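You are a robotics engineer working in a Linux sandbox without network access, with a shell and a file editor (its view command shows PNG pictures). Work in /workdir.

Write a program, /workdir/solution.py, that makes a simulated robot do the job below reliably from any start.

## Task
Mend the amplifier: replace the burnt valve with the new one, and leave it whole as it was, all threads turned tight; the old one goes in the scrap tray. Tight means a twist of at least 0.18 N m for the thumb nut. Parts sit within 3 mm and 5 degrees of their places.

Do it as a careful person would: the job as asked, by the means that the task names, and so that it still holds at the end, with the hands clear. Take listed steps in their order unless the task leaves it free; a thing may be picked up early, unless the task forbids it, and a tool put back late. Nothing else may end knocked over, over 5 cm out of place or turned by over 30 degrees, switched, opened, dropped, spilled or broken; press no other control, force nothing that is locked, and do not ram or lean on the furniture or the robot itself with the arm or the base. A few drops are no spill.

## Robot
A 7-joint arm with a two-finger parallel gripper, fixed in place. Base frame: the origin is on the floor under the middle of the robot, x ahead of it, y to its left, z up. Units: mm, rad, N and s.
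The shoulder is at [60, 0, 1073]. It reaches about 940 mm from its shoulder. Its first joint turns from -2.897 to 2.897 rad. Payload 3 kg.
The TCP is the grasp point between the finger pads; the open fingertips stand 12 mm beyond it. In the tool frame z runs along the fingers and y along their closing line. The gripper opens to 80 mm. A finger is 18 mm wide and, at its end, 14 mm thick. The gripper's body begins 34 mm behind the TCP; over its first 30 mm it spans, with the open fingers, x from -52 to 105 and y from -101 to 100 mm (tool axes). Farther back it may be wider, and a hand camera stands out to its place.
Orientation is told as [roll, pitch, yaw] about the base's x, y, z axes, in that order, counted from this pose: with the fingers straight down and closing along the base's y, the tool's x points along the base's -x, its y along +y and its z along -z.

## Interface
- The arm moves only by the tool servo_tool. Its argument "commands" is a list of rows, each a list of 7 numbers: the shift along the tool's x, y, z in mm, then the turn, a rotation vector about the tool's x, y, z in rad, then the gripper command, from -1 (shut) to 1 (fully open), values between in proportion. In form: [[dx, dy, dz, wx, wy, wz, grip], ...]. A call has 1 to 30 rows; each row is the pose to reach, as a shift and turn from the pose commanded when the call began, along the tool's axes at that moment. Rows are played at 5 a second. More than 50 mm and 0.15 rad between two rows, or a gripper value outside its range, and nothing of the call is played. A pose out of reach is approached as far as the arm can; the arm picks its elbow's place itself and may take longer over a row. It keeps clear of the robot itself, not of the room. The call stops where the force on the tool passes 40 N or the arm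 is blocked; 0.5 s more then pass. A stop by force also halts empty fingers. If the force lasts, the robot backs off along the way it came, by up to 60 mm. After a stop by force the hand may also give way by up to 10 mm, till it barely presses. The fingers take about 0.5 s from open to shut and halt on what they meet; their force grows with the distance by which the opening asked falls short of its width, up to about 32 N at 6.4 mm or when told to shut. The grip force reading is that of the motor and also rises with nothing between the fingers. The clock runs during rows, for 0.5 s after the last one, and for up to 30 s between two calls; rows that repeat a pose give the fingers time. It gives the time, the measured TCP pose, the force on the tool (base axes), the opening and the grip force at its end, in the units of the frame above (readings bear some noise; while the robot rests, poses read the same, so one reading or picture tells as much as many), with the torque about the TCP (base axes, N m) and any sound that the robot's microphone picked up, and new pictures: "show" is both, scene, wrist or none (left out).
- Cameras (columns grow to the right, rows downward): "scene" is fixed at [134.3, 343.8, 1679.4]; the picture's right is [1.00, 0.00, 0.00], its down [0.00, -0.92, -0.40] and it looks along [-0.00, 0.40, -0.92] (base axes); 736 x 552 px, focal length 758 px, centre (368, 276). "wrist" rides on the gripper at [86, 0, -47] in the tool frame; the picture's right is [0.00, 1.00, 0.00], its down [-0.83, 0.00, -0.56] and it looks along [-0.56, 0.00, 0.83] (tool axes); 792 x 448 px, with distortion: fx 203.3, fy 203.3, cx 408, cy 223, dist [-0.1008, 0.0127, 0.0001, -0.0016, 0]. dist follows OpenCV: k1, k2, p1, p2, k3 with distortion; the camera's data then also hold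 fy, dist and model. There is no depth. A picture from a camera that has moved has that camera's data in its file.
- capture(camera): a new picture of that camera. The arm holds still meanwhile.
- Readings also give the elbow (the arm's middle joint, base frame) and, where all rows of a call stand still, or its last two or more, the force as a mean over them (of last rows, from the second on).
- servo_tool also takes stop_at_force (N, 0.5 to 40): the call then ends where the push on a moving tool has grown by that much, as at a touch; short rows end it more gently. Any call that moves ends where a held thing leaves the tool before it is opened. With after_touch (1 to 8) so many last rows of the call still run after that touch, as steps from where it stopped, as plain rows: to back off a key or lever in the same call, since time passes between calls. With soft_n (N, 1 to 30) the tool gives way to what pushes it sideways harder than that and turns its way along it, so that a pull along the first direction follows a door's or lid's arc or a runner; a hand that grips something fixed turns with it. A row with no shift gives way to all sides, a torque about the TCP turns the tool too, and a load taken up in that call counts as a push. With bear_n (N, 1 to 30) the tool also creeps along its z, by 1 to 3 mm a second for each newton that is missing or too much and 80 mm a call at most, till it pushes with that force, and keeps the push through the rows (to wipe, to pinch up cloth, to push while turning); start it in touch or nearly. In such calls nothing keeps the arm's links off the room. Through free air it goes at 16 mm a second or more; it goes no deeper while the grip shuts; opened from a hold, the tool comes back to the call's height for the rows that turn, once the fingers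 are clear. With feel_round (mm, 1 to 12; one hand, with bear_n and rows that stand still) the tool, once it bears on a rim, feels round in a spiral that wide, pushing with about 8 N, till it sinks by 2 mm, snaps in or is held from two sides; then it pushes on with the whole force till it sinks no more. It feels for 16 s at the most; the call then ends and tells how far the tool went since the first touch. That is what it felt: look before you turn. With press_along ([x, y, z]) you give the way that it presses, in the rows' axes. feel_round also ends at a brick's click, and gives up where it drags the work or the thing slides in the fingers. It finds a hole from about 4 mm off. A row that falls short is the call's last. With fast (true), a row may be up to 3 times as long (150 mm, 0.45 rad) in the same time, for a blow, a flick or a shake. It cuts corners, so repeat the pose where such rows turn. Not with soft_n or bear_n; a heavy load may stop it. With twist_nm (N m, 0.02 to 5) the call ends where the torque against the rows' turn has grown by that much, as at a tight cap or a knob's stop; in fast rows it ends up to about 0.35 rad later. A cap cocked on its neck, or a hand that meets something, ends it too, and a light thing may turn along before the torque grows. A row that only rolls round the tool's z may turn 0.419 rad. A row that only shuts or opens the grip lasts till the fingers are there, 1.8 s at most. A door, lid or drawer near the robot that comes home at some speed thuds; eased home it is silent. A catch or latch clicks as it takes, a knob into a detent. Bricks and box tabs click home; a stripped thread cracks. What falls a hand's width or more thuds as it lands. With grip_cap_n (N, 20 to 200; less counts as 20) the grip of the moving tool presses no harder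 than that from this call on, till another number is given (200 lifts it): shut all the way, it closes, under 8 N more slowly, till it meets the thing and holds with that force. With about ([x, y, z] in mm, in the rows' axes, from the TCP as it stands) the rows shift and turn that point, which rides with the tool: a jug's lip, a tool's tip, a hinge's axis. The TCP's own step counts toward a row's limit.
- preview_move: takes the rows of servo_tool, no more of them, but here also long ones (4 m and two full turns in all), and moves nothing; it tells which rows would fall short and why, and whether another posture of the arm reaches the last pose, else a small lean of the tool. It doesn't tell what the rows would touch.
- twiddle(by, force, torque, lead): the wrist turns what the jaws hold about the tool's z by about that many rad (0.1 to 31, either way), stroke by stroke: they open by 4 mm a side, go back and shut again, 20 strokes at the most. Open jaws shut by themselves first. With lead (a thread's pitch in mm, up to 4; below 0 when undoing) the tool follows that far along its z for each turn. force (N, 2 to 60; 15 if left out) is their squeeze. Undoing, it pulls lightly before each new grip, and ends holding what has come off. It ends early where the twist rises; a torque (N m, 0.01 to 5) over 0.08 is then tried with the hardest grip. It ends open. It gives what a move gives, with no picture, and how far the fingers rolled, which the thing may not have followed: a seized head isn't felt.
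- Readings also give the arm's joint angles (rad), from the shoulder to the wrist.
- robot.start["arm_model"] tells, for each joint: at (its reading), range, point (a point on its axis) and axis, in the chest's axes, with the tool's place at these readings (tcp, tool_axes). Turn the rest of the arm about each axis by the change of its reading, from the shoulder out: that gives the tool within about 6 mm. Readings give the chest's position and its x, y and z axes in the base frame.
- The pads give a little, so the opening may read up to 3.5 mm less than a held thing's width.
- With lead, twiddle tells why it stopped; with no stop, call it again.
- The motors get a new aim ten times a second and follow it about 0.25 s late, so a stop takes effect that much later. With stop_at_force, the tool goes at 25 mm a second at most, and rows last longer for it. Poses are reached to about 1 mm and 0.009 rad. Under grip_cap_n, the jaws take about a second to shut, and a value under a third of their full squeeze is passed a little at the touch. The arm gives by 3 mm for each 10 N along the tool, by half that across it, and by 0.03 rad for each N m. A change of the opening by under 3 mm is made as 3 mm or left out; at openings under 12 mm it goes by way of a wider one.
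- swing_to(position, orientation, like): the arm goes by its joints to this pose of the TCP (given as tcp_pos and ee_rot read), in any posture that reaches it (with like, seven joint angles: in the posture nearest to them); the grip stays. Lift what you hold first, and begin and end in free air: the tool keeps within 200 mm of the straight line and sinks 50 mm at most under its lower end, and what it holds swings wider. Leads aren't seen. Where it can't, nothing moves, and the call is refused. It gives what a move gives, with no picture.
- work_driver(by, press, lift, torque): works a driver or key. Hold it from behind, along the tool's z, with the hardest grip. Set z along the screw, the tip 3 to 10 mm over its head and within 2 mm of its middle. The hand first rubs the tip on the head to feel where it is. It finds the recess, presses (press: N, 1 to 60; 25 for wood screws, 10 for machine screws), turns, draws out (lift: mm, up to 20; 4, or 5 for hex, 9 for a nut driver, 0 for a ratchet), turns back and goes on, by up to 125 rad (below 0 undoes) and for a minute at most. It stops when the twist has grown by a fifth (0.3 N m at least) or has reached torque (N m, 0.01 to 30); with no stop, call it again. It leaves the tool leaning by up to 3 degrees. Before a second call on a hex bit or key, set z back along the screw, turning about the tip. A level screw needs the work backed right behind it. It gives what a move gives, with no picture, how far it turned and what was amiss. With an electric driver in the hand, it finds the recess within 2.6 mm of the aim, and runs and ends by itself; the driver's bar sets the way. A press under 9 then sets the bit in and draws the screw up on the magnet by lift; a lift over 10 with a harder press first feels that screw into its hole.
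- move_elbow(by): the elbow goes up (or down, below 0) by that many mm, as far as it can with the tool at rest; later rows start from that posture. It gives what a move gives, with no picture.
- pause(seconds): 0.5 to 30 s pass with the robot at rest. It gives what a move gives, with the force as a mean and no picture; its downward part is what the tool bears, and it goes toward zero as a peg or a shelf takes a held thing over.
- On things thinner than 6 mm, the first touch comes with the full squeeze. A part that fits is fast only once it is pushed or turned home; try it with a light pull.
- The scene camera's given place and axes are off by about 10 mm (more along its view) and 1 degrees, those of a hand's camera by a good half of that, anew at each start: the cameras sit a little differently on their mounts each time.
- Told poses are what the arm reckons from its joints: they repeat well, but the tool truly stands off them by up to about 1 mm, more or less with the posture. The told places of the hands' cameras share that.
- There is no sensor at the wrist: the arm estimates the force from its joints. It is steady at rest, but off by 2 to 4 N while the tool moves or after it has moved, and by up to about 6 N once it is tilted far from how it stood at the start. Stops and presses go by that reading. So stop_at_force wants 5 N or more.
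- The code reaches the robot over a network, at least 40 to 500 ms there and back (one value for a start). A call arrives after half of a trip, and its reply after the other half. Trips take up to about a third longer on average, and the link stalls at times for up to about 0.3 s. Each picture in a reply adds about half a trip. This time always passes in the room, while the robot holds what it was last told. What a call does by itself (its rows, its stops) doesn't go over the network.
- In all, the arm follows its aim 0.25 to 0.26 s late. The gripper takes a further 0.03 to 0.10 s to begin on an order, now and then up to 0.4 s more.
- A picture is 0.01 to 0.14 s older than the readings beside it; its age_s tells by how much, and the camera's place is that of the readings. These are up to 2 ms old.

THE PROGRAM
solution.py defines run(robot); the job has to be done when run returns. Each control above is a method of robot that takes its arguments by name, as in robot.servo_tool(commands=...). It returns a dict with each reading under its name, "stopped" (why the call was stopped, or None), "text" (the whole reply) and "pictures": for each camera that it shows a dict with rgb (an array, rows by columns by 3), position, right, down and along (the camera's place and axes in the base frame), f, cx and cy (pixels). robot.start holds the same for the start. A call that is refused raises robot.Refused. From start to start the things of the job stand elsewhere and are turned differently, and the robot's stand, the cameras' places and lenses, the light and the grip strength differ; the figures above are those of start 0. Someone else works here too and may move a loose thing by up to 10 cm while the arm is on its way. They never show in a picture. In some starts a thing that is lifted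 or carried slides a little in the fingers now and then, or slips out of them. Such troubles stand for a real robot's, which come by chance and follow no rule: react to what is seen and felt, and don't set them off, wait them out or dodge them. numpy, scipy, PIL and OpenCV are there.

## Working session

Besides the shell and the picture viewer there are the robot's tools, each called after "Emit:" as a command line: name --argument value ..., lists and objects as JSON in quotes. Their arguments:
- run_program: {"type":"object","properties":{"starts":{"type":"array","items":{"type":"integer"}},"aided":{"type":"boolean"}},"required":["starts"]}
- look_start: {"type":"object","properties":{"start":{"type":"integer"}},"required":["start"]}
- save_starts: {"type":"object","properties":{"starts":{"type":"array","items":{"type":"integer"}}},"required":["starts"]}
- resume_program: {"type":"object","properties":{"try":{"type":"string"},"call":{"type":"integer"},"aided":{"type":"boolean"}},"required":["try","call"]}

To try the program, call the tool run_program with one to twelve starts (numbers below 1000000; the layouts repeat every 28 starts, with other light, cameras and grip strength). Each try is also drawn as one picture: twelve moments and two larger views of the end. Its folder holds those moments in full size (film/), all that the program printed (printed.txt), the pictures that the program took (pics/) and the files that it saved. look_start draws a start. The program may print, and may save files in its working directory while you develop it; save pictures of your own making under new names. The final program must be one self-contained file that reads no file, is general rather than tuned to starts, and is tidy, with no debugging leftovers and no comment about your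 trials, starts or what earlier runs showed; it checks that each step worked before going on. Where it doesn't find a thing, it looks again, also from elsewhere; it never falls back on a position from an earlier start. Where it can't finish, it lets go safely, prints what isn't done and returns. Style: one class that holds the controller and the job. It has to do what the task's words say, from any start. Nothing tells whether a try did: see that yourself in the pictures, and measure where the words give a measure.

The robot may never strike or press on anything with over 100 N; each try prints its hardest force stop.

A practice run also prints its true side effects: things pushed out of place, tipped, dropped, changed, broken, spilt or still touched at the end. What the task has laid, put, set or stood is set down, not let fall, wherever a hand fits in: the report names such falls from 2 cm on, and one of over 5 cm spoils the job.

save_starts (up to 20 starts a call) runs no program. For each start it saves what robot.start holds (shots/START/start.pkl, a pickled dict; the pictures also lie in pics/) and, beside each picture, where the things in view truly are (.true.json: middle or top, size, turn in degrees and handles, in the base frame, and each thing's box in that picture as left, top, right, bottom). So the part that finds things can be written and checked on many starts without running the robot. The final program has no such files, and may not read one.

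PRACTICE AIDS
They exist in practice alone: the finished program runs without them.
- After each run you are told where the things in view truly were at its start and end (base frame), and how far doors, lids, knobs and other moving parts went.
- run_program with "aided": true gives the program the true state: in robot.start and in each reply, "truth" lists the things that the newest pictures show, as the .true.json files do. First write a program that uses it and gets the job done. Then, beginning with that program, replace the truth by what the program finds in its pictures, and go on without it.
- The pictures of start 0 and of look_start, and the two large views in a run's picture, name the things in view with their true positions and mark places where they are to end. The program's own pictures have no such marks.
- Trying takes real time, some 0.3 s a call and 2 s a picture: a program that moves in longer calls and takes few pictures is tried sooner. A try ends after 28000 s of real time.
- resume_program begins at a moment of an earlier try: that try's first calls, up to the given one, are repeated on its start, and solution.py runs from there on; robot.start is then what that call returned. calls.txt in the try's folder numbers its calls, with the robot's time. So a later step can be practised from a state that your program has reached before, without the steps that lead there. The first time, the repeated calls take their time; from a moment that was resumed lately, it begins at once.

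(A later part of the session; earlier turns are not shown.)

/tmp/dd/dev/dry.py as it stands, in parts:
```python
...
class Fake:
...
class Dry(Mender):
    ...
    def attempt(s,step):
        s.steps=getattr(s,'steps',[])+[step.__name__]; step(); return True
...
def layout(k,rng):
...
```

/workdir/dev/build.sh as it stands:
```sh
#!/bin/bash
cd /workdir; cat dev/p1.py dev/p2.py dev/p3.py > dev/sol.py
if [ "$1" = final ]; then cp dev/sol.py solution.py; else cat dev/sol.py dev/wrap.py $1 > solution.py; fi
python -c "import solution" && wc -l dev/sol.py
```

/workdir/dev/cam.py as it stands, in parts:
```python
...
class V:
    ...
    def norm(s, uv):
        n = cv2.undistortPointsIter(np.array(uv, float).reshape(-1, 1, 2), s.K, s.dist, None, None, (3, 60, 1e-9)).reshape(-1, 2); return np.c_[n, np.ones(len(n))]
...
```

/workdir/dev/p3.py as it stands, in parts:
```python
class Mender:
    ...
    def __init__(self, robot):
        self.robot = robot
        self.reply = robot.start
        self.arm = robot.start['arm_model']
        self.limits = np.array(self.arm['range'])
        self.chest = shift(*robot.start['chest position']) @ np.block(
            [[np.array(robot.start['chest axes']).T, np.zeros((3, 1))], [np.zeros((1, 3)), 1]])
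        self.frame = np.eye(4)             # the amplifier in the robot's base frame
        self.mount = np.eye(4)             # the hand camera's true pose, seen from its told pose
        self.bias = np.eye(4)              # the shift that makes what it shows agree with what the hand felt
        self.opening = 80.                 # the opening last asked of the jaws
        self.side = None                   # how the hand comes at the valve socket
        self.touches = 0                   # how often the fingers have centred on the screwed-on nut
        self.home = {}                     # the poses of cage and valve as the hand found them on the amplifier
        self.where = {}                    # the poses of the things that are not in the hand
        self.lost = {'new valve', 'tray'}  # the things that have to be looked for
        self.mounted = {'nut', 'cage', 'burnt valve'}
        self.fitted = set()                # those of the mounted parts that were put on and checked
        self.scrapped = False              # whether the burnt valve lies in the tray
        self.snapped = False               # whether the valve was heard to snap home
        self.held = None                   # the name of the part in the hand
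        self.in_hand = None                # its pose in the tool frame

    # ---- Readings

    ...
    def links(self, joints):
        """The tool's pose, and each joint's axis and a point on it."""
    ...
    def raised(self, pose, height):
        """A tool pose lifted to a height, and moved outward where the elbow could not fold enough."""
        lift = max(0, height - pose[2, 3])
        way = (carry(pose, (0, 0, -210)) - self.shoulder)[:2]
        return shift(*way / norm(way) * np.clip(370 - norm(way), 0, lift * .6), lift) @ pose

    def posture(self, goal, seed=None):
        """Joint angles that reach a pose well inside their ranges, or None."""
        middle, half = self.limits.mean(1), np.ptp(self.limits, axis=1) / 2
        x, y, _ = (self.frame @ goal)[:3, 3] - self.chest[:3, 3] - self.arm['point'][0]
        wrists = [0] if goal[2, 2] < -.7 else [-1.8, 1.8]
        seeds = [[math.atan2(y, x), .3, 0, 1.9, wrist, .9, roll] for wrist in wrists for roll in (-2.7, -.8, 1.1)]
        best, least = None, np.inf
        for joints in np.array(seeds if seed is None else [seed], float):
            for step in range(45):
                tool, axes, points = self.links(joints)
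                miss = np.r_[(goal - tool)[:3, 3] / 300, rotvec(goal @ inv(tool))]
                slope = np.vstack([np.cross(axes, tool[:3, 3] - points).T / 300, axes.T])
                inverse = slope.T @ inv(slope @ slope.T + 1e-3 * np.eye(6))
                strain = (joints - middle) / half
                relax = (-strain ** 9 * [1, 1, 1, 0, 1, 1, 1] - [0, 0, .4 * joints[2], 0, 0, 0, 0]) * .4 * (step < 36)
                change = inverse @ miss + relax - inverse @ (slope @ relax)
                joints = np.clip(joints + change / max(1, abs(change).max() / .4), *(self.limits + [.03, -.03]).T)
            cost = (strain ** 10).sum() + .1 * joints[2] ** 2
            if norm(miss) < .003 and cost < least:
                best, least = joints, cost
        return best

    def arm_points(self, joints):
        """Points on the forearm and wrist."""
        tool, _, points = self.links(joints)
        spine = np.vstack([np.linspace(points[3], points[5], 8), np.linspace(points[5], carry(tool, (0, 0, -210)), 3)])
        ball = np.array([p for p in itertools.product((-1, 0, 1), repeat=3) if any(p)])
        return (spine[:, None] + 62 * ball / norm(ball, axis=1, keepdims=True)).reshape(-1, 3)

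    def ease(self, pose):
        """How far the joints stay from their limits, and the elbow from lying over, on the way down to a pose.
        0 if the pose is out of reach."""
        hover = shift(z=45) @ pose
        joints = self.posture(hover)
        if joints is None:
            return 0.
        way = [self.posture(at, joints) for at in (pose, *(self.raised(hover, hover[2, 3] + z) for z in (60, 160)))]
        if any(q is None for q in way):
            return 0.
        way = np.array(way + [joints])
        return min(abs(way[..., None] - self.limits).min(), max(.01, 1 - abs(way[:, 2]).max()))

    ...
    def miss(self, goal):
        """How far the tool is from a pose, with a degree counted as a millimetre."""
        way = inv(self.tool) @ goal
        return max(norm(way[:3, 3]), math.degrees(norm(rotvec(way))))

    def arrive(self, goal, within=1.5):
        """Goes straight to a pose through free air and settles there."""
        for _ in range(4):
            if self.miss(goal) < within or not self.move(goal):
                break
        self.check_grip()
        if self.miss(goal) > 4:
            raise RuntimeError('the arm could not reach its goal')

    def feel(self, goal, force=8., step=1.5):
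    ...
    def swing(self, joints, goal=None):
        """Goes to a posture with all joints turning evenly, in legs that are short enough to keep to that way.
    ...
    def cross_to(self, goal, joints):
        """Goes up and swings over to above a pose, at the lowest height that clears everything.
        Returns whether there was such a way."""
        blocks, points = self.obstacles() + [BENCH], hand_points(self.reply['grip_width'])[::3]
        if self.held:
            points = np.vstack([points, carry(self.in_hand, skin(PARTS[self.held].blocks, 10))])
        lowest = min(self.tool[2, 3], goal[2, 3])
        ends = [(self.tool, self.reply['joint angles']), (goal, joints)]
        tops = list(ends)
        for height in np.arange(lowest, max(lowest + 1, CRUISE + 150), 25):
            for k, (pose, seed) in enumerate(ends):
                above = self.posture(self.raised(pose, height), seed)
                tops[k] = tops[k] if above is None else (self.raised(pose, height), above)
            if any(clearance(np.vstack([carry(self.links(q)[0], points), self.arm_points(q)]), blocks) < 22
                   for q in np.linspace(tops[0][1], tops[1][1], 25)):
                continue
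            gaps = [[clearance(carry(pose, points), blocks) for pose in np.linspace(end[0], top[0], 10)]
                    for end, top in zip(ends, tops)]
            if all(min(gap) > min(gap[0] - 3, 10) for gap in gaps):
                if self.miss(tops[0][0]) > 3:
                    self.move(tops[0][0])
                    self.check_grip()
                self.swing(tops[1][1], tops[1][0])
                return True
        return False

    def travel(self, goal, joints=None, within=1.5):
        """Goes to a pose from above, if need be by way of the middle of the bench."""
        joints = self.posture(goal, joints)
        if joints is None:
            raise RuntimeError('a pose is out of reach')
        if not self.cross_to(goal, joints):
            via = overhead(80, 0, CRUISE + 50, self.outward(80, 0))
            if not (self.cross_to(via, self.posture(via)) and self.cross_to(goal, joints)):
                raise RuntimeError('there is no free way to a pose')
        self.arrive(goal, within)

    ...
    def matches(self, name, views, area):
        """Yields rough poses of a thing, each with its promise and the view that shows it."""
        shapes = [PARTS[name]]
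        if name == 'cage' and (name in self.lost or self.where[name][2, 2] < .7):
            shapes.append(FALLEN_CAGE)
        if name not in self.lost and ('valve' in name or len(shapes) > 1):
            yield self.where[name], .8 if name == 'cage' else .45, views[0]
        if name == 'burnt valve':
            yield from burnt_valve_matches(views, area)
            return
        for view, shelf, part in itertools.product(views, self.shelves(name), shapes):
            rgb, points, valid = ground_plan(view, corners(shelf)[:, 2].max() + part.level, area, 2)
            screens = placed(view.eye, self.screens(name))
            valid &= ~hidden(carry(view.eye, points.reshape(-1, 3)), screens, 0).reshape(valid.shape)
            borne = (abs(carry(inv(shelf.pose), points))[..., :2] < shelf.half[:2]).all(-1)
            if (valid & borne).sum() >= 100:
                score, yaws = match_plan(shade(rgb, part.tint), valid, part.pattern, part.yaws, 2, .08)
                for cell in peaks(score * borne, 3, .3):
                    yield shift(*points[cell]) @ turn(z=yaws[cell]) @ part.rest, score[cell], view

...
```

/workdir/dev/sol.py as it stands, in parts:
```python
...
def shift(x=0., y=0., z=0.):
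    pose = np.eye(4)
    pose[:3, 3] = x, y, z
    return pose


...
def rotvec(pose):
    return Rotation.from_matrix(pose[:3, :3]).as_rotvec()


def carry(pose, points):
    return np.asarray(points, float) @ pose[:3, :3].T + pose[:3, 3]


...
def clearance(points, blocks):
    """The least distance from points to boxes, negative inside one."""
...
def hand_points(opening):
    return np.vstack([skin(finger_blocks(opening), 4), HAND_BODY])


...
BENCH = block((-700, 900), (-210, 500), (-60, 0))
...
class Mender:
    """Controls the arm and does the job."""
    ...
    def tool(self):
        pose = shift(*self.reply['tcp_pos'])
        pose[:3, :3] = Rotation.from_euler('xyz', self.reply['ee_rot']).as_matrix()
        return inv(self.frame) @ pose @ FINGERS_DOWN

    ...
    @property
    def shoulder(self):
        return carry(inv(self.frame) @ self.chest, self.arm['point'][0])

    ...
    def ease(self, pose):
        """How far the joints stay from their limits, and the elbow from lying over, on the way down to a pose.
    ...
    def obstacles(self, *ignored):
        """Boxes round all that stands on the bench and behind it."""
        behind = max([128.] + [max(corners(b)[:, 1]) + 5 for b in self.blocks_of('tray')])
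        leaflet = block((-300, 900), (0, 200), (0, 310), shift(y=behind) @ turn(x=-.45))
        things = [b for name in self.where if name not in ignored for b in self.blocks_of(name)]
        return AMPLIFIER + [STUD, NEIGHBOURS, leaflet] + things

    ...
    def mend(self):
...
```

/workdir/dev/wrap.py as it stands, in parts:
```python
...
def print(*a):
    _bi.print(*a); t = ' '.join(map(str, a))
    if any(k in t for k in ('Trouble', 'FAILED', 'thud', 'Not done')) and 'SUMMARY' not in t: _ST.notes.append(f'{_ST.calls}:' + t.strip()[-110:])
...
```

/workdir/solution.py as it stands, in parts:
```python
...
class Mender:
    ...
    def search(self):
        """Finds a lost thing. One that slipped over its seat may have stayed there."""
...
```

View /workdir/v/b.png

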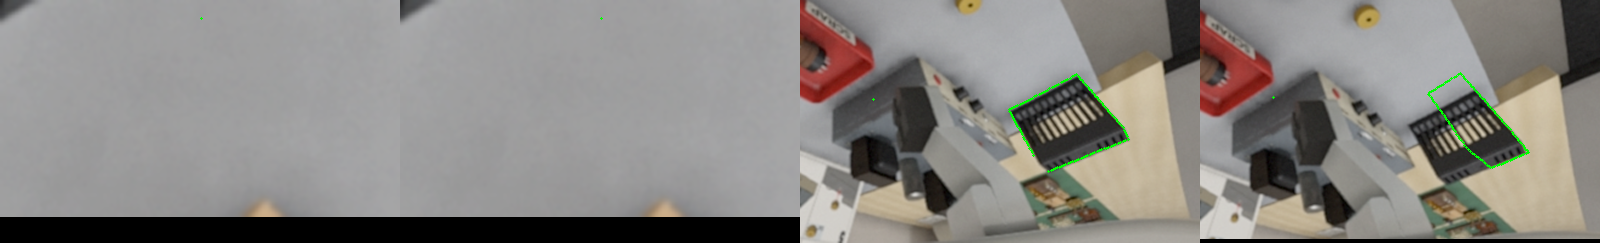

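```bash
cd /workdir && python - <<'E'
s=open('dev/p3.py').read()
def rep(a,b):
    global s
    assert s.count(a)==1,a
    s=s.replace(a,b)
rep('''    def posture(self, goal, seed=None):
        """Joint angles that reach a pose well inside their ranges, or None."""''',
'''    def posture(self, goal, seed=None, freedom=.4):
        """Joint angles that reach a pose well inside their ranges, or None. Without freedom they keep near the seed."""''')
rep('''                relax = (-strain ** 9 * [1, 1, 1, 0, 1, 1, 1] - [0, 0, .4 * joints[2], 0, 0, 0, 0]) * .4 * (step < 36)
''','''                relax = -strain ** 9 * [1, 1, 1, 0, 1, 1, 1] - [0, 0, .4 * joints[2], 0, 0, 0, 0]
                relax *= freedom * (step < 36)
''')
rep('''        Returns whether there was such a way."""
        blocks, points''','''        Returns whether there was such a way."""
        def clears(start, gap):
            return all(clearance(np.vstack([carry(self.links(q)[0], points), self.arm_points(q)]), blocks) >= gap
                       for q in np.linspace(start, tops[1][1], 25))

        blocks, points''')
rep('''                above = self.posture(self.raised(pose, height), seed)
''','''                above = self.posture(self.raised(pose, height), seed, .4 * k)
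''')
rep('''            if any(clearance(np.vstack([carry(self.links(q)[0], points), self.arm_points(q)]), blocks) < 22
                   for q in np.linspace(tops[0][1], tops[1][1], 25)):
                continue
''','''            if not clears(tops[0][1], 22):
                continue
''')
rep('''                self.swing(tops[1][1], tops[1][0])
                return True
''','''                if clears(self.reply['joint angles'], 15):
                    self.swing(tops[1][1], tops[1][0])
                    return True
''')
rep('''        if name not in self.lost and ('valve' in name or len(shapes) > 1):
            yield self.where[name], .8 if name == 'cage' else .45, views[0]
''','''        if name not in self.lost and name in ('cage', 'new valve', 'burnt valve'):
            yield self.where[name], .7 if name == 'cage' else .45, views[0]
''')
open('dev/p3.py','w').write(s)
E
dev/build.sh; cat dev/dry.py; cat dev/dryall.sh; grep -B12 -A8 "Trouble" /tmp/t1* | cut -c1-220 | head -80
```

```text
1687 dev/sol.py
"kinematic dry run: perception replaced by truth"
import os,sys,json,glob,pickle,time,traceback; sys.path.insert(0,'dev')
import sol
from sol import *
class Fake:
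    class Refused(Exception): pass
    def __init__(s,start): s.start=start; s.q=np.array(start['joint angles']); s.w=80.; s.worst=(99,''); s.calls=0
    def rep(s,stopped=None,text=''):
        m=s.m; T=m.frame@m.links(s.q)[0]; s.calls+=1
        return {'tcp_pos':T[:3,3].tolist(),'ee_rot':Rotation.from_matrix((T@FINGERS_DOWN)[:3,:3]).as_euler('xyz').tolist(),'joint angles':s.q.tolist(),'grip_width':s.w,'stopped':stopped,'text':text+' snap','force':[0,0,0],'moment':[0,0,.3*(s.w<30)],'time':0,'fingers rolled':40}
    def ik(s,goal,q):
        m=s.m
        for _ in range(12):
            tool,axes,points=m.links(q); miss=np.r_[(goal-tool)[:3,3]/300,rotvec(goal@inv(tool))]
            if norm(miss)<2e-4: break
            J=np.vstack([np.cross(axes,tool[:3,3]-points).T/300,axes.T]); q=np.clip(q+J.T@inv(J@J.T+1e-4*np.eye(6))@miss,*m.limits.T)
        return q,norm(miss)
    def check(s):
        m=s.m
        if m.frame[2,3]==0: return
        T=m.links(s.q)[0]; obs=m.obstacles(getattr(m,'target',None))
        g=min(clearance(carry(T,hand_points(s.w)[::2]),obs),clearance(m.arm_points(s.q),obs))
        if g<s.worst[0]: s.worst=(round(float(g),1),[f.name for f in traceback.extract_stack() if f.filename.endswith('sol.py')][1:4])
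    def servo_tool(s,commands,**o):
        T=s.m.links(s.q)[0]
        for r in commands:
            s.q,e=s.ik(T@motion(r),s.q)
            if e>.01: print('    short',round(e,3),np.round(s.q,2),[f.name for f in traceback.extract_stack() if f.filename.endswith('sol.py')][1:]); break
        op=(r[6]+1)*40; t=s.m.held or getattr(s.m,'target',None); W={'cage':53.5 if op else 2.,'nut':24.5}.get(t,27.); s.w=W if t and op<W else op; s.check()
        return s.rep()
    def swing_to(s,position,orientation,like):
        T=shift(*position); T[:3,:3]=Rotation.from_euler('xyz',orientation).as_matrix()
        s.q,e=s.ik(inv(s.m.frame)@T@FINGERS_DOWN,np.array(like)); s.check(); return s.rep()
    def twiddle(s,by,**o):
        if by<0: s.w=25; return s.rep('come off')
        s.w=39; return s.rep('twist')
class Dry(Mender):
    def look(s,*a,**k): s.nlook=getattr(s,'nlook',0)+1; return SimpleNamespace(eye=np.eye(4))
    def refine(s,name,pose,*a,**k): return pose,1.
    def spot(s,name,views,*a,**k): return s.where.get(name) if views else None
    def measure_load(s,*a,**k): return 1.
    def feel_height(s): pass
    def descend_on(s,name,*a): s.target=name; super().descend_on(name,*a)
    def take_cage(s):
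        if s.topple and 'new valve' in s.fitted:
            k,s.topple=s.topple,0; p=s.where['cage']; k*=-np.sign(p[0,1]+1e-3*p[1,1]); p=p@shift(*np.random.normal(0,5,2))@turn(z=np.random.normal(0,.15))@shift(y=27*k)@turn(x=-k*math.pi/2)@shift(y=-27*k)
            for _ in range(60):
                if clearance(carry(p,skin(CAGE.blocks,6)),s.obstacles('cage'))<.5: p=p@shift(z=-2)
            s.where['cage']=p; s.log.append(('cage',p))
        super().take_cage()
    def tip_cage(s,*a):
        pickle.dump({k:v for k,v in vars(s).items() if k!='robot'},open(f'/tmp/tip_{s.tag}_{len(s.log)}.pkl','wb')); super().tip_cage(*a)
    def pull_valve(s): s.target='burnt valve'; super().pull_valve()
    def feel(s,goal,*a,**k):
        who=traceback.extract_stack()[-2].name
        up={'lay_down':12*(k.get('step') is None),'peck':4}.get(who,0)
        s.move(shift(z=up)@goal); return up>0
    def find_amplifier(s):
        s.frame=s.A; s.where={'burnt valve':SOCKET,'cage':shift(z=DECK),'nut':shift(z=CAGE_TOP)}
        s.where.update(s.things); s.lost=set(); s.plan_side()
    def attempt(s,step):
        s.steps=getattr(s,'steps',[])+[step.__name__]; step(); return True
    def let_go(s,o):
        name=s.target=s.held; super().let_go(o)
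        s.log=getattr(s,'log',[])+[(name,s.where[name].copy())]
        if name=='nut':
            p=s.where['nut']; x,y,_=middle('nut',p); t=math.acos(np.clip(p[2,2],-1,1)); yaw=math.atan2(p[1,2],p[0,2])
            if s.upset is not None: t,yaw,s.upset=s.upset,np.random.uniform(0,6.28),None
            t,h=min(NUT_RESTS,key=lambda r:abs(r[0]-t)); s.where['nut']=shift(x,y,h)@turn(z=yaw)@turn(y=t)@NUT.rest
sol.brownness=lambda *a:2
sol.fit_outlines=lambda views,f,faces,spread,*a,**k:(np.zeros(len(spread)),1.)
def layout(k,rng):
    st=pickle.load(open(f'shots/{k}/start.pkl','rb')); T={t['name']:t for f in glob.glob(f'shots/{k}/pics/*.true.json') for t in json.load(open(f))['things']}
    c=T['valve cage']; A=shift(*c['centre'][:2],740)@turn(z=np.radians(c['yaw'])); rel=lambda t,key='centre':inv(A)@shift(*t[key][:2],740)@turn(z=np.radians(t['yaw']))
    th={}
    if 'scrap' in T: th['tray']=rel(T['scrap'],'top')
    else: th['tray']=shift(255,47)
    if 'valve holder' in T: th['holder']=rel(T['valve holder'])
    p=rel(T['new valve'])[:3,3] if 'new valve' in T else np.array([90,-100,0])
    obs=AMPLIFIER+[b for n in th for b in placed(th[n],PARTS[n].blocks)]
    for i in range(200):
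        v=shift(*p[:2]+rng.normal(size=2)*i/10,VALVE.level)@turn(z=rng.uniform(0,6.28))@VALVE.rest
        if clearance(carry(v,skin(VALVE.blocks,5)),obs)>2: break
    th['new valve']=v
    return st,A,th
if __name__=='__main__':
    for k in map(int,sys.argv[2:]):
        st,A,th=layout(k,np.random.default_rng(k+100*int(sys.argv[1]))); r=Fake(st); m=Dry(r); r.m=m; m.A,m.things=A,th; m.upset=[None,math.pi,.65,math.pi/2][int(sys.argv[1])%4]; m.topple=int(os.environ.get('TOP',0)); m.tag=f'{k}_{m.topple}'; m.reply=r.rep(); t=time.process_time()
        try: m.mend(); res='ok'
        except Exception as e: res=f'FAIL {e!r} '+str([f.name for f in traceback.extract_tb(e.__traceback__)][1:])
        pickle.dump((th,getattr(m,'log',[]),m.side),open(f'/tmp/dry_{k}.pkl','wb'))
        print(k,res,'calls',r.calls,'looks',getattr(m,'nlook',0),'worst',r.worst,'az',m.side and round(math.degrees(rotvec(m.side.seat)[2])-180),'steps',len(m.steps),'cpu',round(time.process_time()-t),[(*p[:2,3].round().astype(int).tolist(),round(abs(p[1,0]))) for n,p in getattr(m,'log',[]) if n=='cage'],flush=True)
export OMP_NUM_THREADS=1 OPENBLAS_NUM_THREADS=1; cd /workdir; (python dev/dry.py $1 $(seq 0 13) > /tmp/d1 2>&1 &  python dev/dry.py $1 $(seq 14 27) > /tmp/d2 2>&1; wait); cat /tmp/d1 /tmp/d2 | cut -c1-220
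```

```bash
cd /workdir && export OMP_NUM_THREADS=1 OPENBLAS_NUM_THREADS=1; (for s in 0 1 2; do python dev/dry.py $s 9; done > /tmp/d1 2>&1 & for s in 0 1 2; do python dev/dry.py $s 12; done > /tmp/d2 2>&1; wait); cat /tmp/d1 /tmp/d2 | cut -c1-330
```

```text
9 ok calls 174 looks 19 worst (1.8, ['scrap_valve', 'lay_down', 'let_go']) az -35 steps 13 cpu 49 [(-75, -125, 1), (0, 0, 0)]
9 ok calls 213 looks 25 worst (1.8, ['scrap_valve', 'lay_down', 'let_go']) az -35 steps 17 cpu 83 [(-75, -125, 1), (0, 0, 0)]
    short 0.109 [-0.78  0.18  0.05  2.82 -1.73  0.09  2.08] ['take_valve', 'descend_on', 'arrive', 'move', 'play']
    short 0.103 [-0.84  0.18  0.11  2.82 -1.73  0.1   2.08] ['take_valve', 'descend_on', 'arrive', 'move', 'play']
    short 0.098 [-0.9   0.18  0.17  2.82 -1.73  0.11  2.08] ['take_valve', 'descend_on', 'arrive', 'move', 'play']
    short 0.093 [-0.95  0.18  0.22  2.82 -1.73  0.12  2.08] ['take_valve', 'descend_on', 'arrive', 'move', 'play']
9 FAIL RuntimeError('the arm could not reach its goal') ['mend', 'attempt', 'take_valve', 'descend_on', 'descend_on', 'arrive'] calls 62 looks 10 worst (1.8, ['scrap_valve', 'lay_down', 'let_go']) az -35 steps 7 cpu 19 [(-75, -125, 1)]
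12 ok calls 174 looks 19 worst (1.8, ['scrap_valve', 'lay_down', 'let_go']) az -42 steps 13 cpu 34 [(385, -125, 1), (0, 0, 0)]
12 ok calls 199 looks 22 worst (1.8, ['scrap_valve', 'lay_down', 'let_go']) az -42 steps 16 cpu 47 [(385, -125, 1), (0, 0, 0)]
12 FAIL RuntimeError('there is no free way to a pose') ['mend', 'attempt', 'take_valve', 'descend_on', 'descend_on', 'travel'] calls 57 looks 9 worst (1.8, ['scrap_valve', 'lay_down', 'let_go']) az -42 steps 7 cpu 28 [(385, -125, 1)]
```

```bash
cd /workdir && cat > /tmp/c.py <<'E'
import sys; sys.path.insert(0,'dev')
from dry import *
np.set_printoptions(precision=2,suppress=True,linewidth=160)
k,seed=int(sys.argv[1]),2
st,A,th=layout(k,np.random.default_rng(k+100*seed)); r=Fake(st); m=Dry(r); r.m=m; m.A,m.things=A,th; m.upset=None; m.topple=0; m.tag='x'; m.reply=r.rep()
base=Mender.travel
def travel(s,goal,joints=None,within=1.5):
    s.__dict__['lastgoal']=goal; return base(s,goal,joints,within)
Mender.travel=travel
try: m.mend()
except Exception as e: print(repr(e))
g=m.lastgoal
print('valve',m.where['new valve']); print('goal',g); print('shoulder',m.shoulder,'now',m.reply['joint angles'],m.tool[:3,3])
j=m.posture(g); print('posture',j,'limits',m.limits.T, 'ease',m.ease(shift(z=-45)@g))
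for z in (0,-13,-45): print(z,m.posture(shift(z=z)@g,j))
for h in np.arange(g[2,3],450,50):
    q=m.posture(m.raised(g,h),j); print(round(h),q, None if q is None else (clearance(m.arm_points(q),m.obstacles()+[BENCH]),clearance(carry(m.raised(g,h),hand_points(44)),m.obstacles())))
E
export OMP_NUM_THREADS=1 OPENBLAS_NUM_THREADS=1; python /tmp/c.py 9 > /tmp/c9 & python /tmp/c.py 12 > /tmp/c12; wait; cat /tmp/c9 /tmp/c12 | grep -v short
```

```text
RuntimeError('the arm could not reach its goal')
valve [[  0.01   0.92  -0.39 205.3 ]
 [  0.03  -0.39  -0.92 -61.73]
 [ -1.     0.    -0.03  16.92]
 [  0.     0.     0.     1.  ]]
goal [[  -0.38   -0.92    0.07  178.37]
 [  -0.91    0.39    0.16 -125.27]
 [  -0.17    0.     -0.98   61.  ]
 [   0.      0.      0.      1.  ]]
shoulder [ 267.92 -413.59  332.7 ] now [-0.9492465954363761, 0.18193847293205698, 0.2215759867095072, 2.8240692247510455, -1.7254986726642991, 0.11732643089013084, 2.07694] [ 178.37 -125.26   48.01]
posture [-0.73  0.11  0.    2.87 -1.56  0.08  2.01] limits [[-2.86 -1.73 -2.86  0.1  -2.86 -0.58 -3.65]
 [ 2.86  1.73  2.86  3.04  2.86  3.12  2.08]] ease 0.01
0 [-0.7   0.11 -0.02  2.87 -1.56  0.08  2.01]
-13 None
-45 [-2.12  0.95  1.15  2.84 -1.98  0.92  1.98]
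61 [-0.7   0.11 -0.02  2.87 -1.56  0.08  2.01] (99.0, np.float64(20.56215022642386))
111 [-0.6  -0.12  0.03  2.98 -0.63  0.17  1.23] (99.0, np.float64(55.56713956635303))
161 [-0.49 -0.25  0.01  2.92 -0.32  0.36  1.  ] (99.0, np.float64(71.16949730028533))
211 [-0.45 -0.32  0.01  2.8  -0.23  0.54  0.93] (99.0, np.float64(87.33711960926634))
261 [-0.43 -0.42 -0.    2.74 -0.18  0.71  0.89] (99.0, 99.0)
311 [-0.42 -0.51 -0.    2.67 -0.16  0.86  0.86] (99.0, 99.0)
361 [-0.41 -0.56 -0.01  2.58 -0.15  1.01  0.84] (99.0, 99.0)
411 [-0.4  -0.59 -0.01  2.47 -0.14  1.14  0.83] (99.0, 99.0)
RuntimeError('there is no free way to a pose')
valve [[  0.03  -0.11  -0.99  24.66]
 [ -0.    -0.99   0.11 -95.07]
 [ -1.     0.    -0.03  16.92]
 [  0.     0.     0.     1.  ]]
goal [[ -0.97   0.09  -0.23   3.1 ]
 [  0.01   0.93   0.36 -96.07]
 [  0.24   0.34  -0.91  70.57]
 [  0.     0.     0.     1.  ]]
shoulder [ 167.51 -462.94  332.9 ] now [-0.598495908450189, -0.23437894787370195, -0.0002650392093908195, 2.306957240992966, -7.488720565389332e-05, 1.0691622612462475, -7.078026869944806e-05] [ 80.  -0. 340.]
posture [ 0.1   0.27 -0.31  2.53  2.45  0.11 -0.22] limits [[-2.86 -1.73 -2.86  0.1  -2.86 -0.58 -3.65]
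 [ 2.86  1.73  2.86  3.04  2.86  3.12  2.08]] ease 0.27847324433549847
0 [ 0.11  0.27 -0.32  2.53  2.44  0.11 -0.21]
-13 [ 0.15  0.31 -0.36  2.53  2.47  0.15 -0.22]
-45 [ 0.22  0.43 -0.43  2.5   2.52  0.24 -0.22]
71 [ 0.11  0.27 -0.32  2.53  2.44  0.11 -0.21] (99.0, np.float64(8.530919983821743))
121 [-0.14  0.15 -0.03  2.55  1.96 -0.02  0.27] (99.0, np.float64(15.374114610884947))
171 [-0.22 -0.01  0.01  2.72  0.91 -0.    1.28] (99.0, np.float64(9.877832414499714))
221 [-0.54 -0.19  0.25  2.76  0.53  0.15  1.62] (99.0, np.float64(55.35448265534705))
271 [-0.67 -0.34  0.35  2.73  0.49  0.33  1.66] (99.0, 99.0)
321 None None
371 None None
421 None None
```

```bash
cd /workdir && python - <<'E'
s=open('dev/p3.py').read()
def rep(a,b):
    global s
    assert s.count(a)==1,a
    s=s.replace(a,b)
rep('''        self.in_hand = None                # its pose in the tool frame
''','''        self.in_hand = None                # its pose in the tool frame
        self.unreached = []                # the tool poses that the arm failed to get to
''')
rep('''        0 if the pose is out of reach."""
        hover = shift(z=45) @ pose
        joints = self.posture(hover)
        if joints is None:
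            return 0.
''','''        0 if the pose is out of reach, or the arm has twice failed to get there."""
        hover = shift(z=45) @ pose
        joints = self.posture(hover)
        failures = sum(norm((pose - at)[:2, 3]) < 15 and norm(rotvec(inv(at) @ pose)) < .2 for at in self.unreached)
        if joints is None or failures > 1:
            return 0.
''')
rep('''        if self.miss(goal) > 4:
            raise''','''        if self.miss(goal) > 4:
            self.unreached.append(goal)
            raise''')
rep('''self.cross_to(goal, joints)):
                raise''','''self.cross_to(goal, joints)):
                self.unreached.append(goal)
                raise''')
rep('''        """Joint angles that reach a pose well inside their ranges, or None. Without freedom they keep near the seed."""''',
'''        """Joint angles that reach a pose, or None. With freedom they move well inside their ranges."""''')
open('dev/p3.py','w').write(s)
s=open('dev/dry.py').read()
rep('''s.steps=getattr(s,'steps',[])+[step.__name__]; step(); return True''','''s.steps=getattr(s,'steps',[])+[step.__name__]; return super().attempt(step)''')
rep('''try: m.mend(); res='ok\'''','''try: m.mend(); res='ok' if len(m.fitted)==3 else 'FAIL\'''')
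open('dev/dry.py','w').write(s)
E
dev/build.sh; export OMP_NUM_THREADS=1 OPENBLAS_NUM_THREADS=1; (python dev/dry.py 2 9 > /tmp/d1 2>&1 & python dev/dry.py 2 12 > /tmp/d2 2>&1; wait); cat /tmp/d1 /tmp/d2 | grep -v short | cut -c1-330
```

```text
1691 dev/sol.py
Trouble: the arm could not reach its goal.
Trouble: the arm could not reach its goal.
9 ok calls 224 looks 32 worst (1.8, ['attempt', 'scrap_valve', 'lay_down']) az -35 steps 19 cpu 92 [(-75, -125, 1), (0, 0, 0)]
Trouble: there is no free way to a pose.
Trouble: there is no free way to a pose.
Trouble: the fingers have no room round the new valve.
Trouble: the fingers have no room round the new valve.
Trouble: the fingers have no room round the new valve.
Trouble: the fingers have no room round the new valve.
Trouble: the fingers have no room round the new valve.
Trouble: the fingers have no room round the new valve.
Trouble: the fingers have no room round the new valve.
Trouble: the fingers have no room round the new valve.
Trouble: the fingers have no room round the new valve.
Trouble: the fingers have no room round the new valve.
Trouble: the fingers have no room round the new valve.
Not done: the new valve is not fitted, the cage is not fitted, the nut is not fitted
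12 FAIL calls 147 looks 57 worst (1.8, ['attempt', 'scrap_valve', 'lay_down']) az -42 steps 32 cpu 120 [(385, -125, 1)]
```

```bash
cd /workdir && dev/build.sh final && awk 'length>120{print FILENAME": "FNR": "length}' solution.py; python - <<'E'
import ast,re
s=open('solution.py').read(); t=ast.parse(s)
names=set()
for n in ast.walk(t):
    if isinstance(n,ast.FunctionDef): names.add(n.name)
for n in t.body:
    if isinstance(n,ast.Assign):
        for x in ast.walk(n):
            if isinstance(x,ast.Name) and isinstance(x.ctx,ast.Store): names.add(x.id)
print('unused',[n for n in names if len(re.findall(r'\b'+n+r'\b',s))<2])
print([l.strip() for l in s.split('\n') if 'print(' in l or 'open(' in l])
print([l for l in s.split('\n') if re.search(r'(?i)\b(trial|start \d|run \d|earlier|practice|truth)\b',l)])
E
python -m pyflakes solution.py 2>&1 | head; (bash dev/dryall.sh 0 > /tmp/t2 2>&1 &)
```

```text
1691 dev/sol.py
unused ['__init__']
["print(f'Trouble: {trouble}.')", "print('Not done:', ', '.join(['the burnt valve is not in the tray'] * (not self.scrapped) + undone))"]
['        def misses(trial):', '            poses = {id(view): pose_in(trial, view) for view in views}', '    """Of many trial poses near a model\'s pose, the one whose outlines run best along edges in the views."""']
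python3.13: No module named pyflakes
```

Emit:
run_program --starts '[132,133,134,135,136,137,138,139,140,141,142,143]' --aided false

```text
start 132: the program ran to its end; ended at 892 s after 302 calls; force stops 0; side effects: none; picture: runs/088_start132/film.png
truly, at the start (base frame, mm): valve cage middle [386.0, 612.0, 844.0], turned -45.0 degrees; rectifier middle [361.0, 638.0, 828.0], turned -45.0 degrees; new valve middle [422.0, 350.0, 755.0], turned 141.0 degrees; thumb nut middle [386.0, 612.0, 898.0], turned -45.0 degrees; burnt valve middle [412.0, 587.0, 833.0], turned -45.0 degrees; scrap top [600.0, 465.0, 744.0], turned -45.0 degrees
truly, at the end (base frame, mm): valve cage middle [386.0, 613.0, 844.0], turned -45.0 degrees; rectifier middle [361.0, 638.0, 828.0], turned -45.0 degrees; new valve middle [412.0, 587.0, 833.0], turned -98.0 degrees; thumb nut middle [386.0, 612.0, 898.0], turned 74.0 degrees; burnt valve middle [617.0, 467.0, 759.0], turned 27.0 degrees; scrap top [600.0, 465.0, 744.0], turned -45.0 degrees; amplifier chassis middle [410.0, 637.0, 821.0], turned -45.0 degrees; scrap tray middle [600.0, 465.0, 755.0], turned -45.0 degrees; leaflet middle [731.0, 706.0, 873.0], turned -55.0 degrees; valve holder middle [498.0, 298.0, 749.0], turned -77.0 degrees
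Trouble: the cage is no longer where it was.

start 133: the program ran to its end; ended at 836 s after 277 calls; force stops 0; side effects: none; picture: runs/088_start133/film.png
truly, at the start (base frame, mm): valve cage middle [315.0, 683.0, 844.0], turned -45.0 degrees; rectifier middle [290.0, 709.0, 828.0], turned -45.0 degrees; new valve middle [418.0, 333.0, 755.0], turned -128.0 degrees; thumb nut middle [315.0, 683.0, 898.0], turned -45.0 degrees; burnt valve middle [341.0, 658.0, 833.0], turned -45.0 degrees; scrap top [529.0, 536.0, 744.0], turned -45.0 degrees
truly, at the end (base frame, mm): valve cage middle [315.0, 683.0, 844.0], turned -45.0 degrees; rectifier middle [290.0, 708.0, 828.0], turned -45.0 degrees; new valve middle [341.0, 658.0, 833.0], turned -85.0 degrees; thumb nut middle [315.0, 683.0, 898.0], turned 54.0 degrees; burnt valve middle [522.0, 542.0, 759.0], turned -160.0 degrees; scrap top [529.0, 536.0, 744.0], turned -45.0 degrees; amplifier chassis middle [340.0, 707.0, 821.0], turned -45.0 degrees; scrap tray middle [529.0, 536.0, 755.0], turned -45.0 degrees; leaflet middle [635.0, 767.0, 873.0], turned -33.0 degrees; valve holder middle [411.0, 419.0, 749.0], turned -33.0 degrees

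start 134: the program ran to its end; ended at 969 s after 317 calls; force stops 0; side effects: none; picture: runs/088_start134/film.png
truly, at the start (base frame, mm): valve cage middle [506.0, 260.0, 844.0], turned -90.0 degrees; rectifier middle [506.0, 296.0, 828.0], turned -90.0 degrees; new valve middle [356.0, 12.0, 755.0], turned 113.0 degrees; thumb nut middle [506.0, 260.0, 898.0], turned -90.0 degrees; burnt valve middle [506.0, 224.0, 833.0], turned -90.0 degrees; scrap top [553.0, 5.0, 744.0], turned -90.0 degrees; amplifier chassis middle [541.0, 260.0, 821.0], turned -90.0 degrees; scrap tray middle [553.0, 5.0, 755.0], turned -90.0 degrees; leaflet middle [801.0, 106.0, 873.0], turned -96.0 degrees
truly, at the end (base frame, mm): valve cage middle [505.0, 260.0, 844.0], turned -90.0 degrees; rectifier middle [505.0, 296.0, 828.0], turned -90.0 degrees; new valve middle [505.0, 224.0, 833.0], turned -70.0 degrees; thumb nut middle [505.0, 260.0, 898.0], turned 50.0 degrees; burnt valve middle [552.0, 17.0, 759.0], turned 158.0 degrees; scrap top [553.0, 5.0, 744.0], turned -90.0 degrees; amplifier chassis middle [539.0, 260.0, 821.0], turned -90.0 degrees; scrap tray middle [553.0, 5.0, 755.0], turned -90.0 degrees; leaflet middle [801.0, 106.0, 873.0], turned -96.0 degrees; valve holder middle [421.0, -30.0, 749.0], turned -118.0 degrees

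start 135: the program ran to its end; ended at 985 s after 352 calls; force stops 0; side effects: none; picture: runs/088_start135/film.png
truly, at the start (base frame, mm): valve cage middle [556.0, 410.0, 844.0], turned -90.0 degrees; rectifier middle [556.0, 446.0, 828.0], turned -90.0 degrees; new valve middle [580.0, 108.0, 755.0], turned 158.0 degrees; thumb nut middle [556.0, 410.0, 898.0], turned -90.0 degrees; burnt valve middle [556.0, 374.0, 833.0], turned -90.0 degrees; scrap top [675.0, 91.0, 744.0], turned -95.0 degrees
truly, at the end (base frame, mm): valve cage middle [556.0, 410.0, 844.0], turned -90.0 degrees; rectifier middle [556.0, 446.0, 828.0], turned -90.0 degrees; new valve middle [556.0, 374.0, 833.0], turned -171.0 degrees; thumb nut middle [556.0, 410.0, 898.0], turned -15.0 degrees; burnt valve middle [656.0, 90.0, 759.0], turned 175.0 degrees; scrap top [674.0, 91.0, 744.0], turned -95.0 degrees; amplifier chassis middle [590.0, 410.0, 821.0], turned -90.0 degrees; valve holder middle [532.0, 137.0, 749.0], turned -95.0 degrees; leaflet middle [907.0, 261.0, 873.0], turned -95.0 degrees; scrap tray middle [674.0, 91.0, 755.0], turned -95.0 degrees
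Trouble: the nut slipped out of the fingers.
Trouble: the nut slipped out of the fingers.

start 136: the program ran to its end; ended at 1047 s after 348 calls; force stops 0; side effects: none; picture: runs/088_start136/film.png
truly, at the start (base frame, mm): valve cage middle [456.0, 510.0, 844.0], turned -90.0 degrees; rectifier middle [456.0, 546.0, 828.0], turned -90.0 degrees; new valve middle [288.0, 380.0, 755.0], turned 177.0 degrees; thumb nut middle [456.0, 510.0, 898.0], turned -90.0 degrees; burnt valve middle [456.0, 474.0, 833.0], turned -90.0 degrees; scrap top [503.0, 255.0, 744.0], turned -90.0 degrees
truly, at the end (base frame, mm): valve cage middle [456.0, 510.0, 844.0], turned -90.0 degrees; rectifier middle [456.0, 546.0, 828.0], turned -90.0 degrees; new valve middle [456.0, 474.0, 833.0], turned 155.0 degrees; thumb nut middle [456.0, 510.0, 898.0], turned 51.0 degrees; burnt valve middle [497.0, 244.0, 759.0], turned 180.0 degrees; scrap top [503.0, 255.0, 744.0], turned -90.0 degrees; amplifier chassis middle [490.0, 510.0, 821.0], turned -90.0 degrees; leaflet middle [720.0, 394.0, 873.0], turned -82.0 degrees; valve holder middle [358.0, 290.0, 749.0], turned -90.0 degrees; scrap tray middle [503.0, 255.0, 755.0], turned -90.0 degrees
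Trouble: the new valve is no longer where it was.

start 137: the program ran to its end; ended at 1682 s after 466 calls; force stops 0; side effects: va valve on the floor; picture: runs/088_start137/film.png
truly, at the start (base frame, mm): valve cage middle [174.0, 683.0, 844.0], turned -45.0 degrees; rectifier middle [148.0, 709.0, 828.0], turned -45.0 degrees; new valve middle [147.0, 436.0, 755.0], turned -161.0 degrees; thumb nut middle [174.0, 683.0, 898.0], turned -45.0 degrees; burnt valve middle [199.0, 658.0, 833.0], turned -45.0 degrees; scrap top [387.0, 536.0, 744.0], turned -45.0 degrees; valve holder middle [177.0, 486.0, 749.0], turned -37.0 degrees; amplifier chassis middle [198.0, 707.0, 821.0], turned -45.0 degrees; scrap tray middle [387.0, 536.0, 755.0], turned -45.0 degrees
truly, at the end (base frame, mm): valve cage middle [33.0, 648.0, 786.0], turned -135.0 degrees; rectifier middle [149.0, 709.0, 828.0], turned -45.0 degrees; new valve middle [-34.0, 379.0, 15.0], turned -177.0 degrees; thumb nut middle [260.0, 421.0, 748.0], turned -15.0 degrees; burnt valve middle [396.0, 528.0, 759.0], turned -132.0 degrees; scrap top [387.0, 536.0, 744.0], turned -45.0 degrees; amplifier chassis middle [198.0, 707.0, 821.0], turned -45.0 degrees; valve holder middle [178.0, 486.0, 749.0], turned -37.0 degrees; leaflet middle [424.0, 829.0, 873.0], turned -36.0 degrees; scrap tray middle [387.0, 536.0, 755.0], turned -45.0 degrees
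Trouble: the new valve slipped out of the fingers.
Trouble: the new valve was not found.
Trouble: the new valve was not found.
Trouble: the new valve was not found.
Trouble: the new valve was not found.
Trouble: the new valve was not found.
Trouble: the new valve was not found.
Trouble: the new valve was not found.
Trouble: the new valve was not found.
Trouble: the new valve was not found.
Trouble: the new valve was not found.
Trouble: the new valve was not found.
Trouble: the new valve was not found.
Not done: the new valve is not fitted, the cage is not fitted, the nut is not fitted

start 138: the program ran to its end; ended at 928 s after 310 calls; force stops 0; side effects: none; picture: runs/088_start138/film.png
truly, at the start (base frame, mm): valve cage middle [648.0, -209.0, 844.0], turned -135.0 degrees; rectifier middle [673.0, -184.0, 828.0], turned -135.0 degrees; new valve middle [355.0, -361.0, 755.0], turned 68.0 degrees; thumb nut middle [648.0, -209.0, 898.0], turned -135.0 degrees; burnt valve middle [622.0, -235.0, 833.0], turned -135.0 degrees; scrap top [501.0, -423.0, 744.0], turned -135.0 degrees
truly, at the end (base frame, mm): valve cage middle [647.0, -209.0, 844.0], turned -135.0 degrees; rectifier middle [673.0, -184.0, 828.0], turned -135.0 degrees; new valve middle [622.0, -235.0, 833.0], turned 171.0 degrees; thumb nut middle [648.0, -209.0, 898.0], turned 149.0 degrees; burnt valve middle [502.0, -440.0, 759.0], turned -75.0 degrees; scrap top [501.0, -423.0, 744.0], turned -135.0 degrees; amplifier chassis middle [672.0, -234.0, 821.0], turned -135.0 degrees; valve holder middle [423.0, -296.0, 749.0], turned -135.0 degrees; scrap tray middle [501.0, -423.0, 755.0], turned -135.0 degrees; leaflet middle [778.0, -544.0, 873.0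], turned -143.0 degrees

start 139: the program ran to its end; ended at 923 s after 312 calls; force stops 0; side effects: none; picture: runs/088_start139/film.png
truly, at the start (base frame, mm): valve cage middle [174.0, 683.0, 844.0], turned -45.0 degrees; rectifier middle [148.0, 709.0, 828.0], turned -45.0 degrees; new valve middle [118.0, 547.0, 755.0], turned -64.0 degrees; thumb nut middle [174.0, 683.0, 898.0], turned -45.0 degrees; burnt valve middle [199.0, 658.0, 833.0], turned -45.0 degrees; scrap top [387.0, 536.0, 744.0], turned -45.0 degrees; valve holder middle [260.0, 458.0, 749.0], turned -45.0 degrees; scrap tray middle [387.0, 536.0, 755.0], turned -45.0 degrees; machine head middle [429.0, 249.0, 764.0], turned -53.0 degrees; machine head middle [480.0, 197.0, 764.0], turned -40.0 degrees; amplifier chassis middle [198.0, 707.0, 821.0], turned -45.0 degrees
truly, at the end (base frame, mm): valve cage middle [174.0, 683.0, 844.0], turned -45.0 degrees; rectifier middle [148.0, 709.0, 828.0], turned -45.0 degrees; new valve middle [199.0, 658.0, 833.0], turned -115.0 degrees; thumb nut middle [174.0, 683.0, 898.0], turned 91.0 degrees; burnt valve middle [396.0, 529.0, 759.0], turned -133.0 degrees; scrap top [387.0, 536.0, 744.0], turned -45.0 degrees; amplifier chassis middle [198.0, 707.0, 821.0], turned -45.0 degrees; valve holder middle [260.0, 458.0, 749.0], turned -45.0 degrees; leaflet middle [475.0, 802.0, 873.0], turned -45.0 degrees; scrap tray middle [387.0, 536.0, 755.0], turned -45.0 degrees

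start 140: the program ran to its end; ended at 947 s after 304 calls; force stops 0; side effects: none; picture: runs/088_start140/film.png
truly, at the start (base frame, mm): valve cage middle [40.0, 706.0, 844.0], turned 0.0 degrees; rectifier middle [4.0, 706.0, 828.0], turned 0.0 degrees; new valve middle [122.0, 600.0, 755.0], turned -27.0 degrees; thumb nut middle [40.0, 706.0, 898.0], turned 0.0 degrees; burnt valve middle [76.0, 706.0, 833.0], turned 0.0 degrees; scrap top [295.0, 753.0, 744.0], turned 0.0 degrees
truly, at the end (base frame, mm): valve cage middle [40.0, 706.0, 844.0], turned 0.0 degrees; rectifier middle [4.0, 706.0, 828.0], turned 0.0 degrees; new valve middle [76.0, 706.0, 833.0], turned -62.0 degrees; thumb nut middle [40.0, 706.0, 898.0], turned 127.0 degrees; burnt valve middle [288.0, 759.0, 759.0], turned -107.0 degrees; scrap top [295.0, 753.0, 744.0], turned 0.0 degrees; amplifier chassis middle [40.0, 740.0, 821.0], turned 0.0 degrees; leaflet middle [177.0, 962.0, 873.0], turned -2.0 degrees; valve holder middle [260.0, 608.0, 749.0], turned 0.0 degrees; scrap tray middle [295.0, 753.0, 755.0], turned 0.0 degrees

start 141: the program ran to its end; ended at 956 s after 303 calls; force stops 0; side effects: none; picture: runs/088_start141/film.png
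truly, at the start (base frame, mm): valve cage middle [174.0, 612.0, 844.0], turned -45.0 degrees; rectifier middle [148.0, 638.0, 828.0], turned -45.0 degrees; new valve middle [309.0, 369.0, 755.0], turned 44.0 degrees; thumb nut middle [174.0, 612.0, 898.0], turned -45.0 degrees; burnt valve middle [199.0, 587.0, 833.0], turned -45.0 degrees; scrap top [387.0, 465.0, 744.0], turned -45.0 degrees; valve holder middle [257.0, 359.0, 749.0], turned -64.0 degrees; amplifier chassis middle [198.0, 637.0, 821.0], turned -45.0 degrees
truly, at the end (base frame, mm): valve cage middle [174.0, 612.0, 844.0], turned -45.0 degrees; rectifier middle [148.0, 638.0, 828.0], turned -45.0 degrees; new valve middle [199.0, 588.0, 833.0], turned -70.0 degrees; thumb nut middle [174.0, 612.0, 898.0], turned -114.0 degrees; burnt valve middle [395.0, 458.0, 759.0], turned -132.0 degrees; scrap top [387.0, 465.0, 744.0], turned -45.0 degrees; amplifier chassis middle [198.0, 637.0, 821.0], turned -45.0 degrees; leaflet middle [456.0, 675.0, 873.0], turned -46.0 degrees; scrap tray middle [387.0, 465.0, 755.0], turned -45.0 degrees; valve holder middle [257.0, 359.0, 749.0], turned -64.0 degrees

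start 142: the program ran to its end; ended at 926 s after 321 calls; force stops 0; side effects: none; picture: runs/088_start142/film.png
truly, at the start (base frame, mm): valve cage middle [90.0, 656.0, 844.0], turned 0.0 degrees; rectifier middle [54.0, 656.0, 828.0], turned 0.0 degrees; new valve middle [172.0, 548.0, 755.0], turned 173.0 degrees; thumb nut middle [90.0, 656.0, 898.0], turned 0.0 degrees; burnt valve middle [126.0, 656.0, 833.0], turned 0.0 degrees; scrap top [345.0, 703.0, 744.0], turned 0.0 degrees
truly, at the end (base frame, mm): valve cage middle [90.0, 656.0, 844.0], turned 0.0 degrees; rectifier middle [54.0, 656.0, 828.0], turned 0.0 degrees; new valve middle [126.0, 657.0, 833.0], turned -62.0 degrees; thumb nut middle [90.0, 656.0, 898.0], turned -42.0 degrees; burnt valve middle [356.0, 714.0, 759.0], turned 46.0 degrees; scrap top [345.0, 703.0, 744.0], turned 0.0 degrees; amplifier chassis middle [90.0, 690.0, 821.0], turned 0.0 degrees; valve holder middle [310.0, 558.0, 749.0], turned 0.0 degrees; leaflet middle [198.0, 952.0, 873.0], turned -16.0 degrees; scrap tray middle [345.0, 703.0, 755.0], turned 0.0 degrees
Trouble: the cage is no longer where it was.

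start 143: the program ran to its end; ended at 997 s after 307 calls; force stops 0; side effects: none; picture: runs/088_start143/film.png
truly, at the start (base frame, mm): valve cage middle [245.0, 612.0, 844.0], turned -45.0 degrees; rectifier middle [219.0, 638.0, 828.0], turned -45.0 degrees; new valve middle [344.0, 302.0, 755.0], turned 165.0 degrees; thumb nut middle [245.0, 612.0, 898.0], turned -45.0 degrees; burnt valve middle [270.0, 587.0, 833.0], turned -45.0 degrees; scrap top [458.0, 465.0, 744.0], turned -45.0 degrees
truly, at the end (base frame, mm): valve cage middle [245.0, 611.0, 844.0], turned -45.0 degrees; rectifier middle [219.0, 637.0, 828.0], turned -45.0 degrees; new valve middle [270.0, 586.0, 833.0], turned -106.0 degrees; thumb nut middle [244.0, 611.0, 898.0], turned 141.0 degrees; burnt valve middle [466.0, 458.0, 759.0], turned -132.0 degrees; scrap top [458.0, 465.0, 744.0], turned -45.0 degrees; amplifier chassis middle [269.0, 636.0, 821.0], turned -45.0 degrees; valve holder middle [331.0, 387.0, 749.0], turned -45.0 degrees; scrap tray middle [458.0, 465.0, 755.0], turned -45.0 degrees; leaflet middle [598.0, 743.0, 873.0], turned -49.0 degrees
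Trouble: the nut slipped out of the fingers.
```

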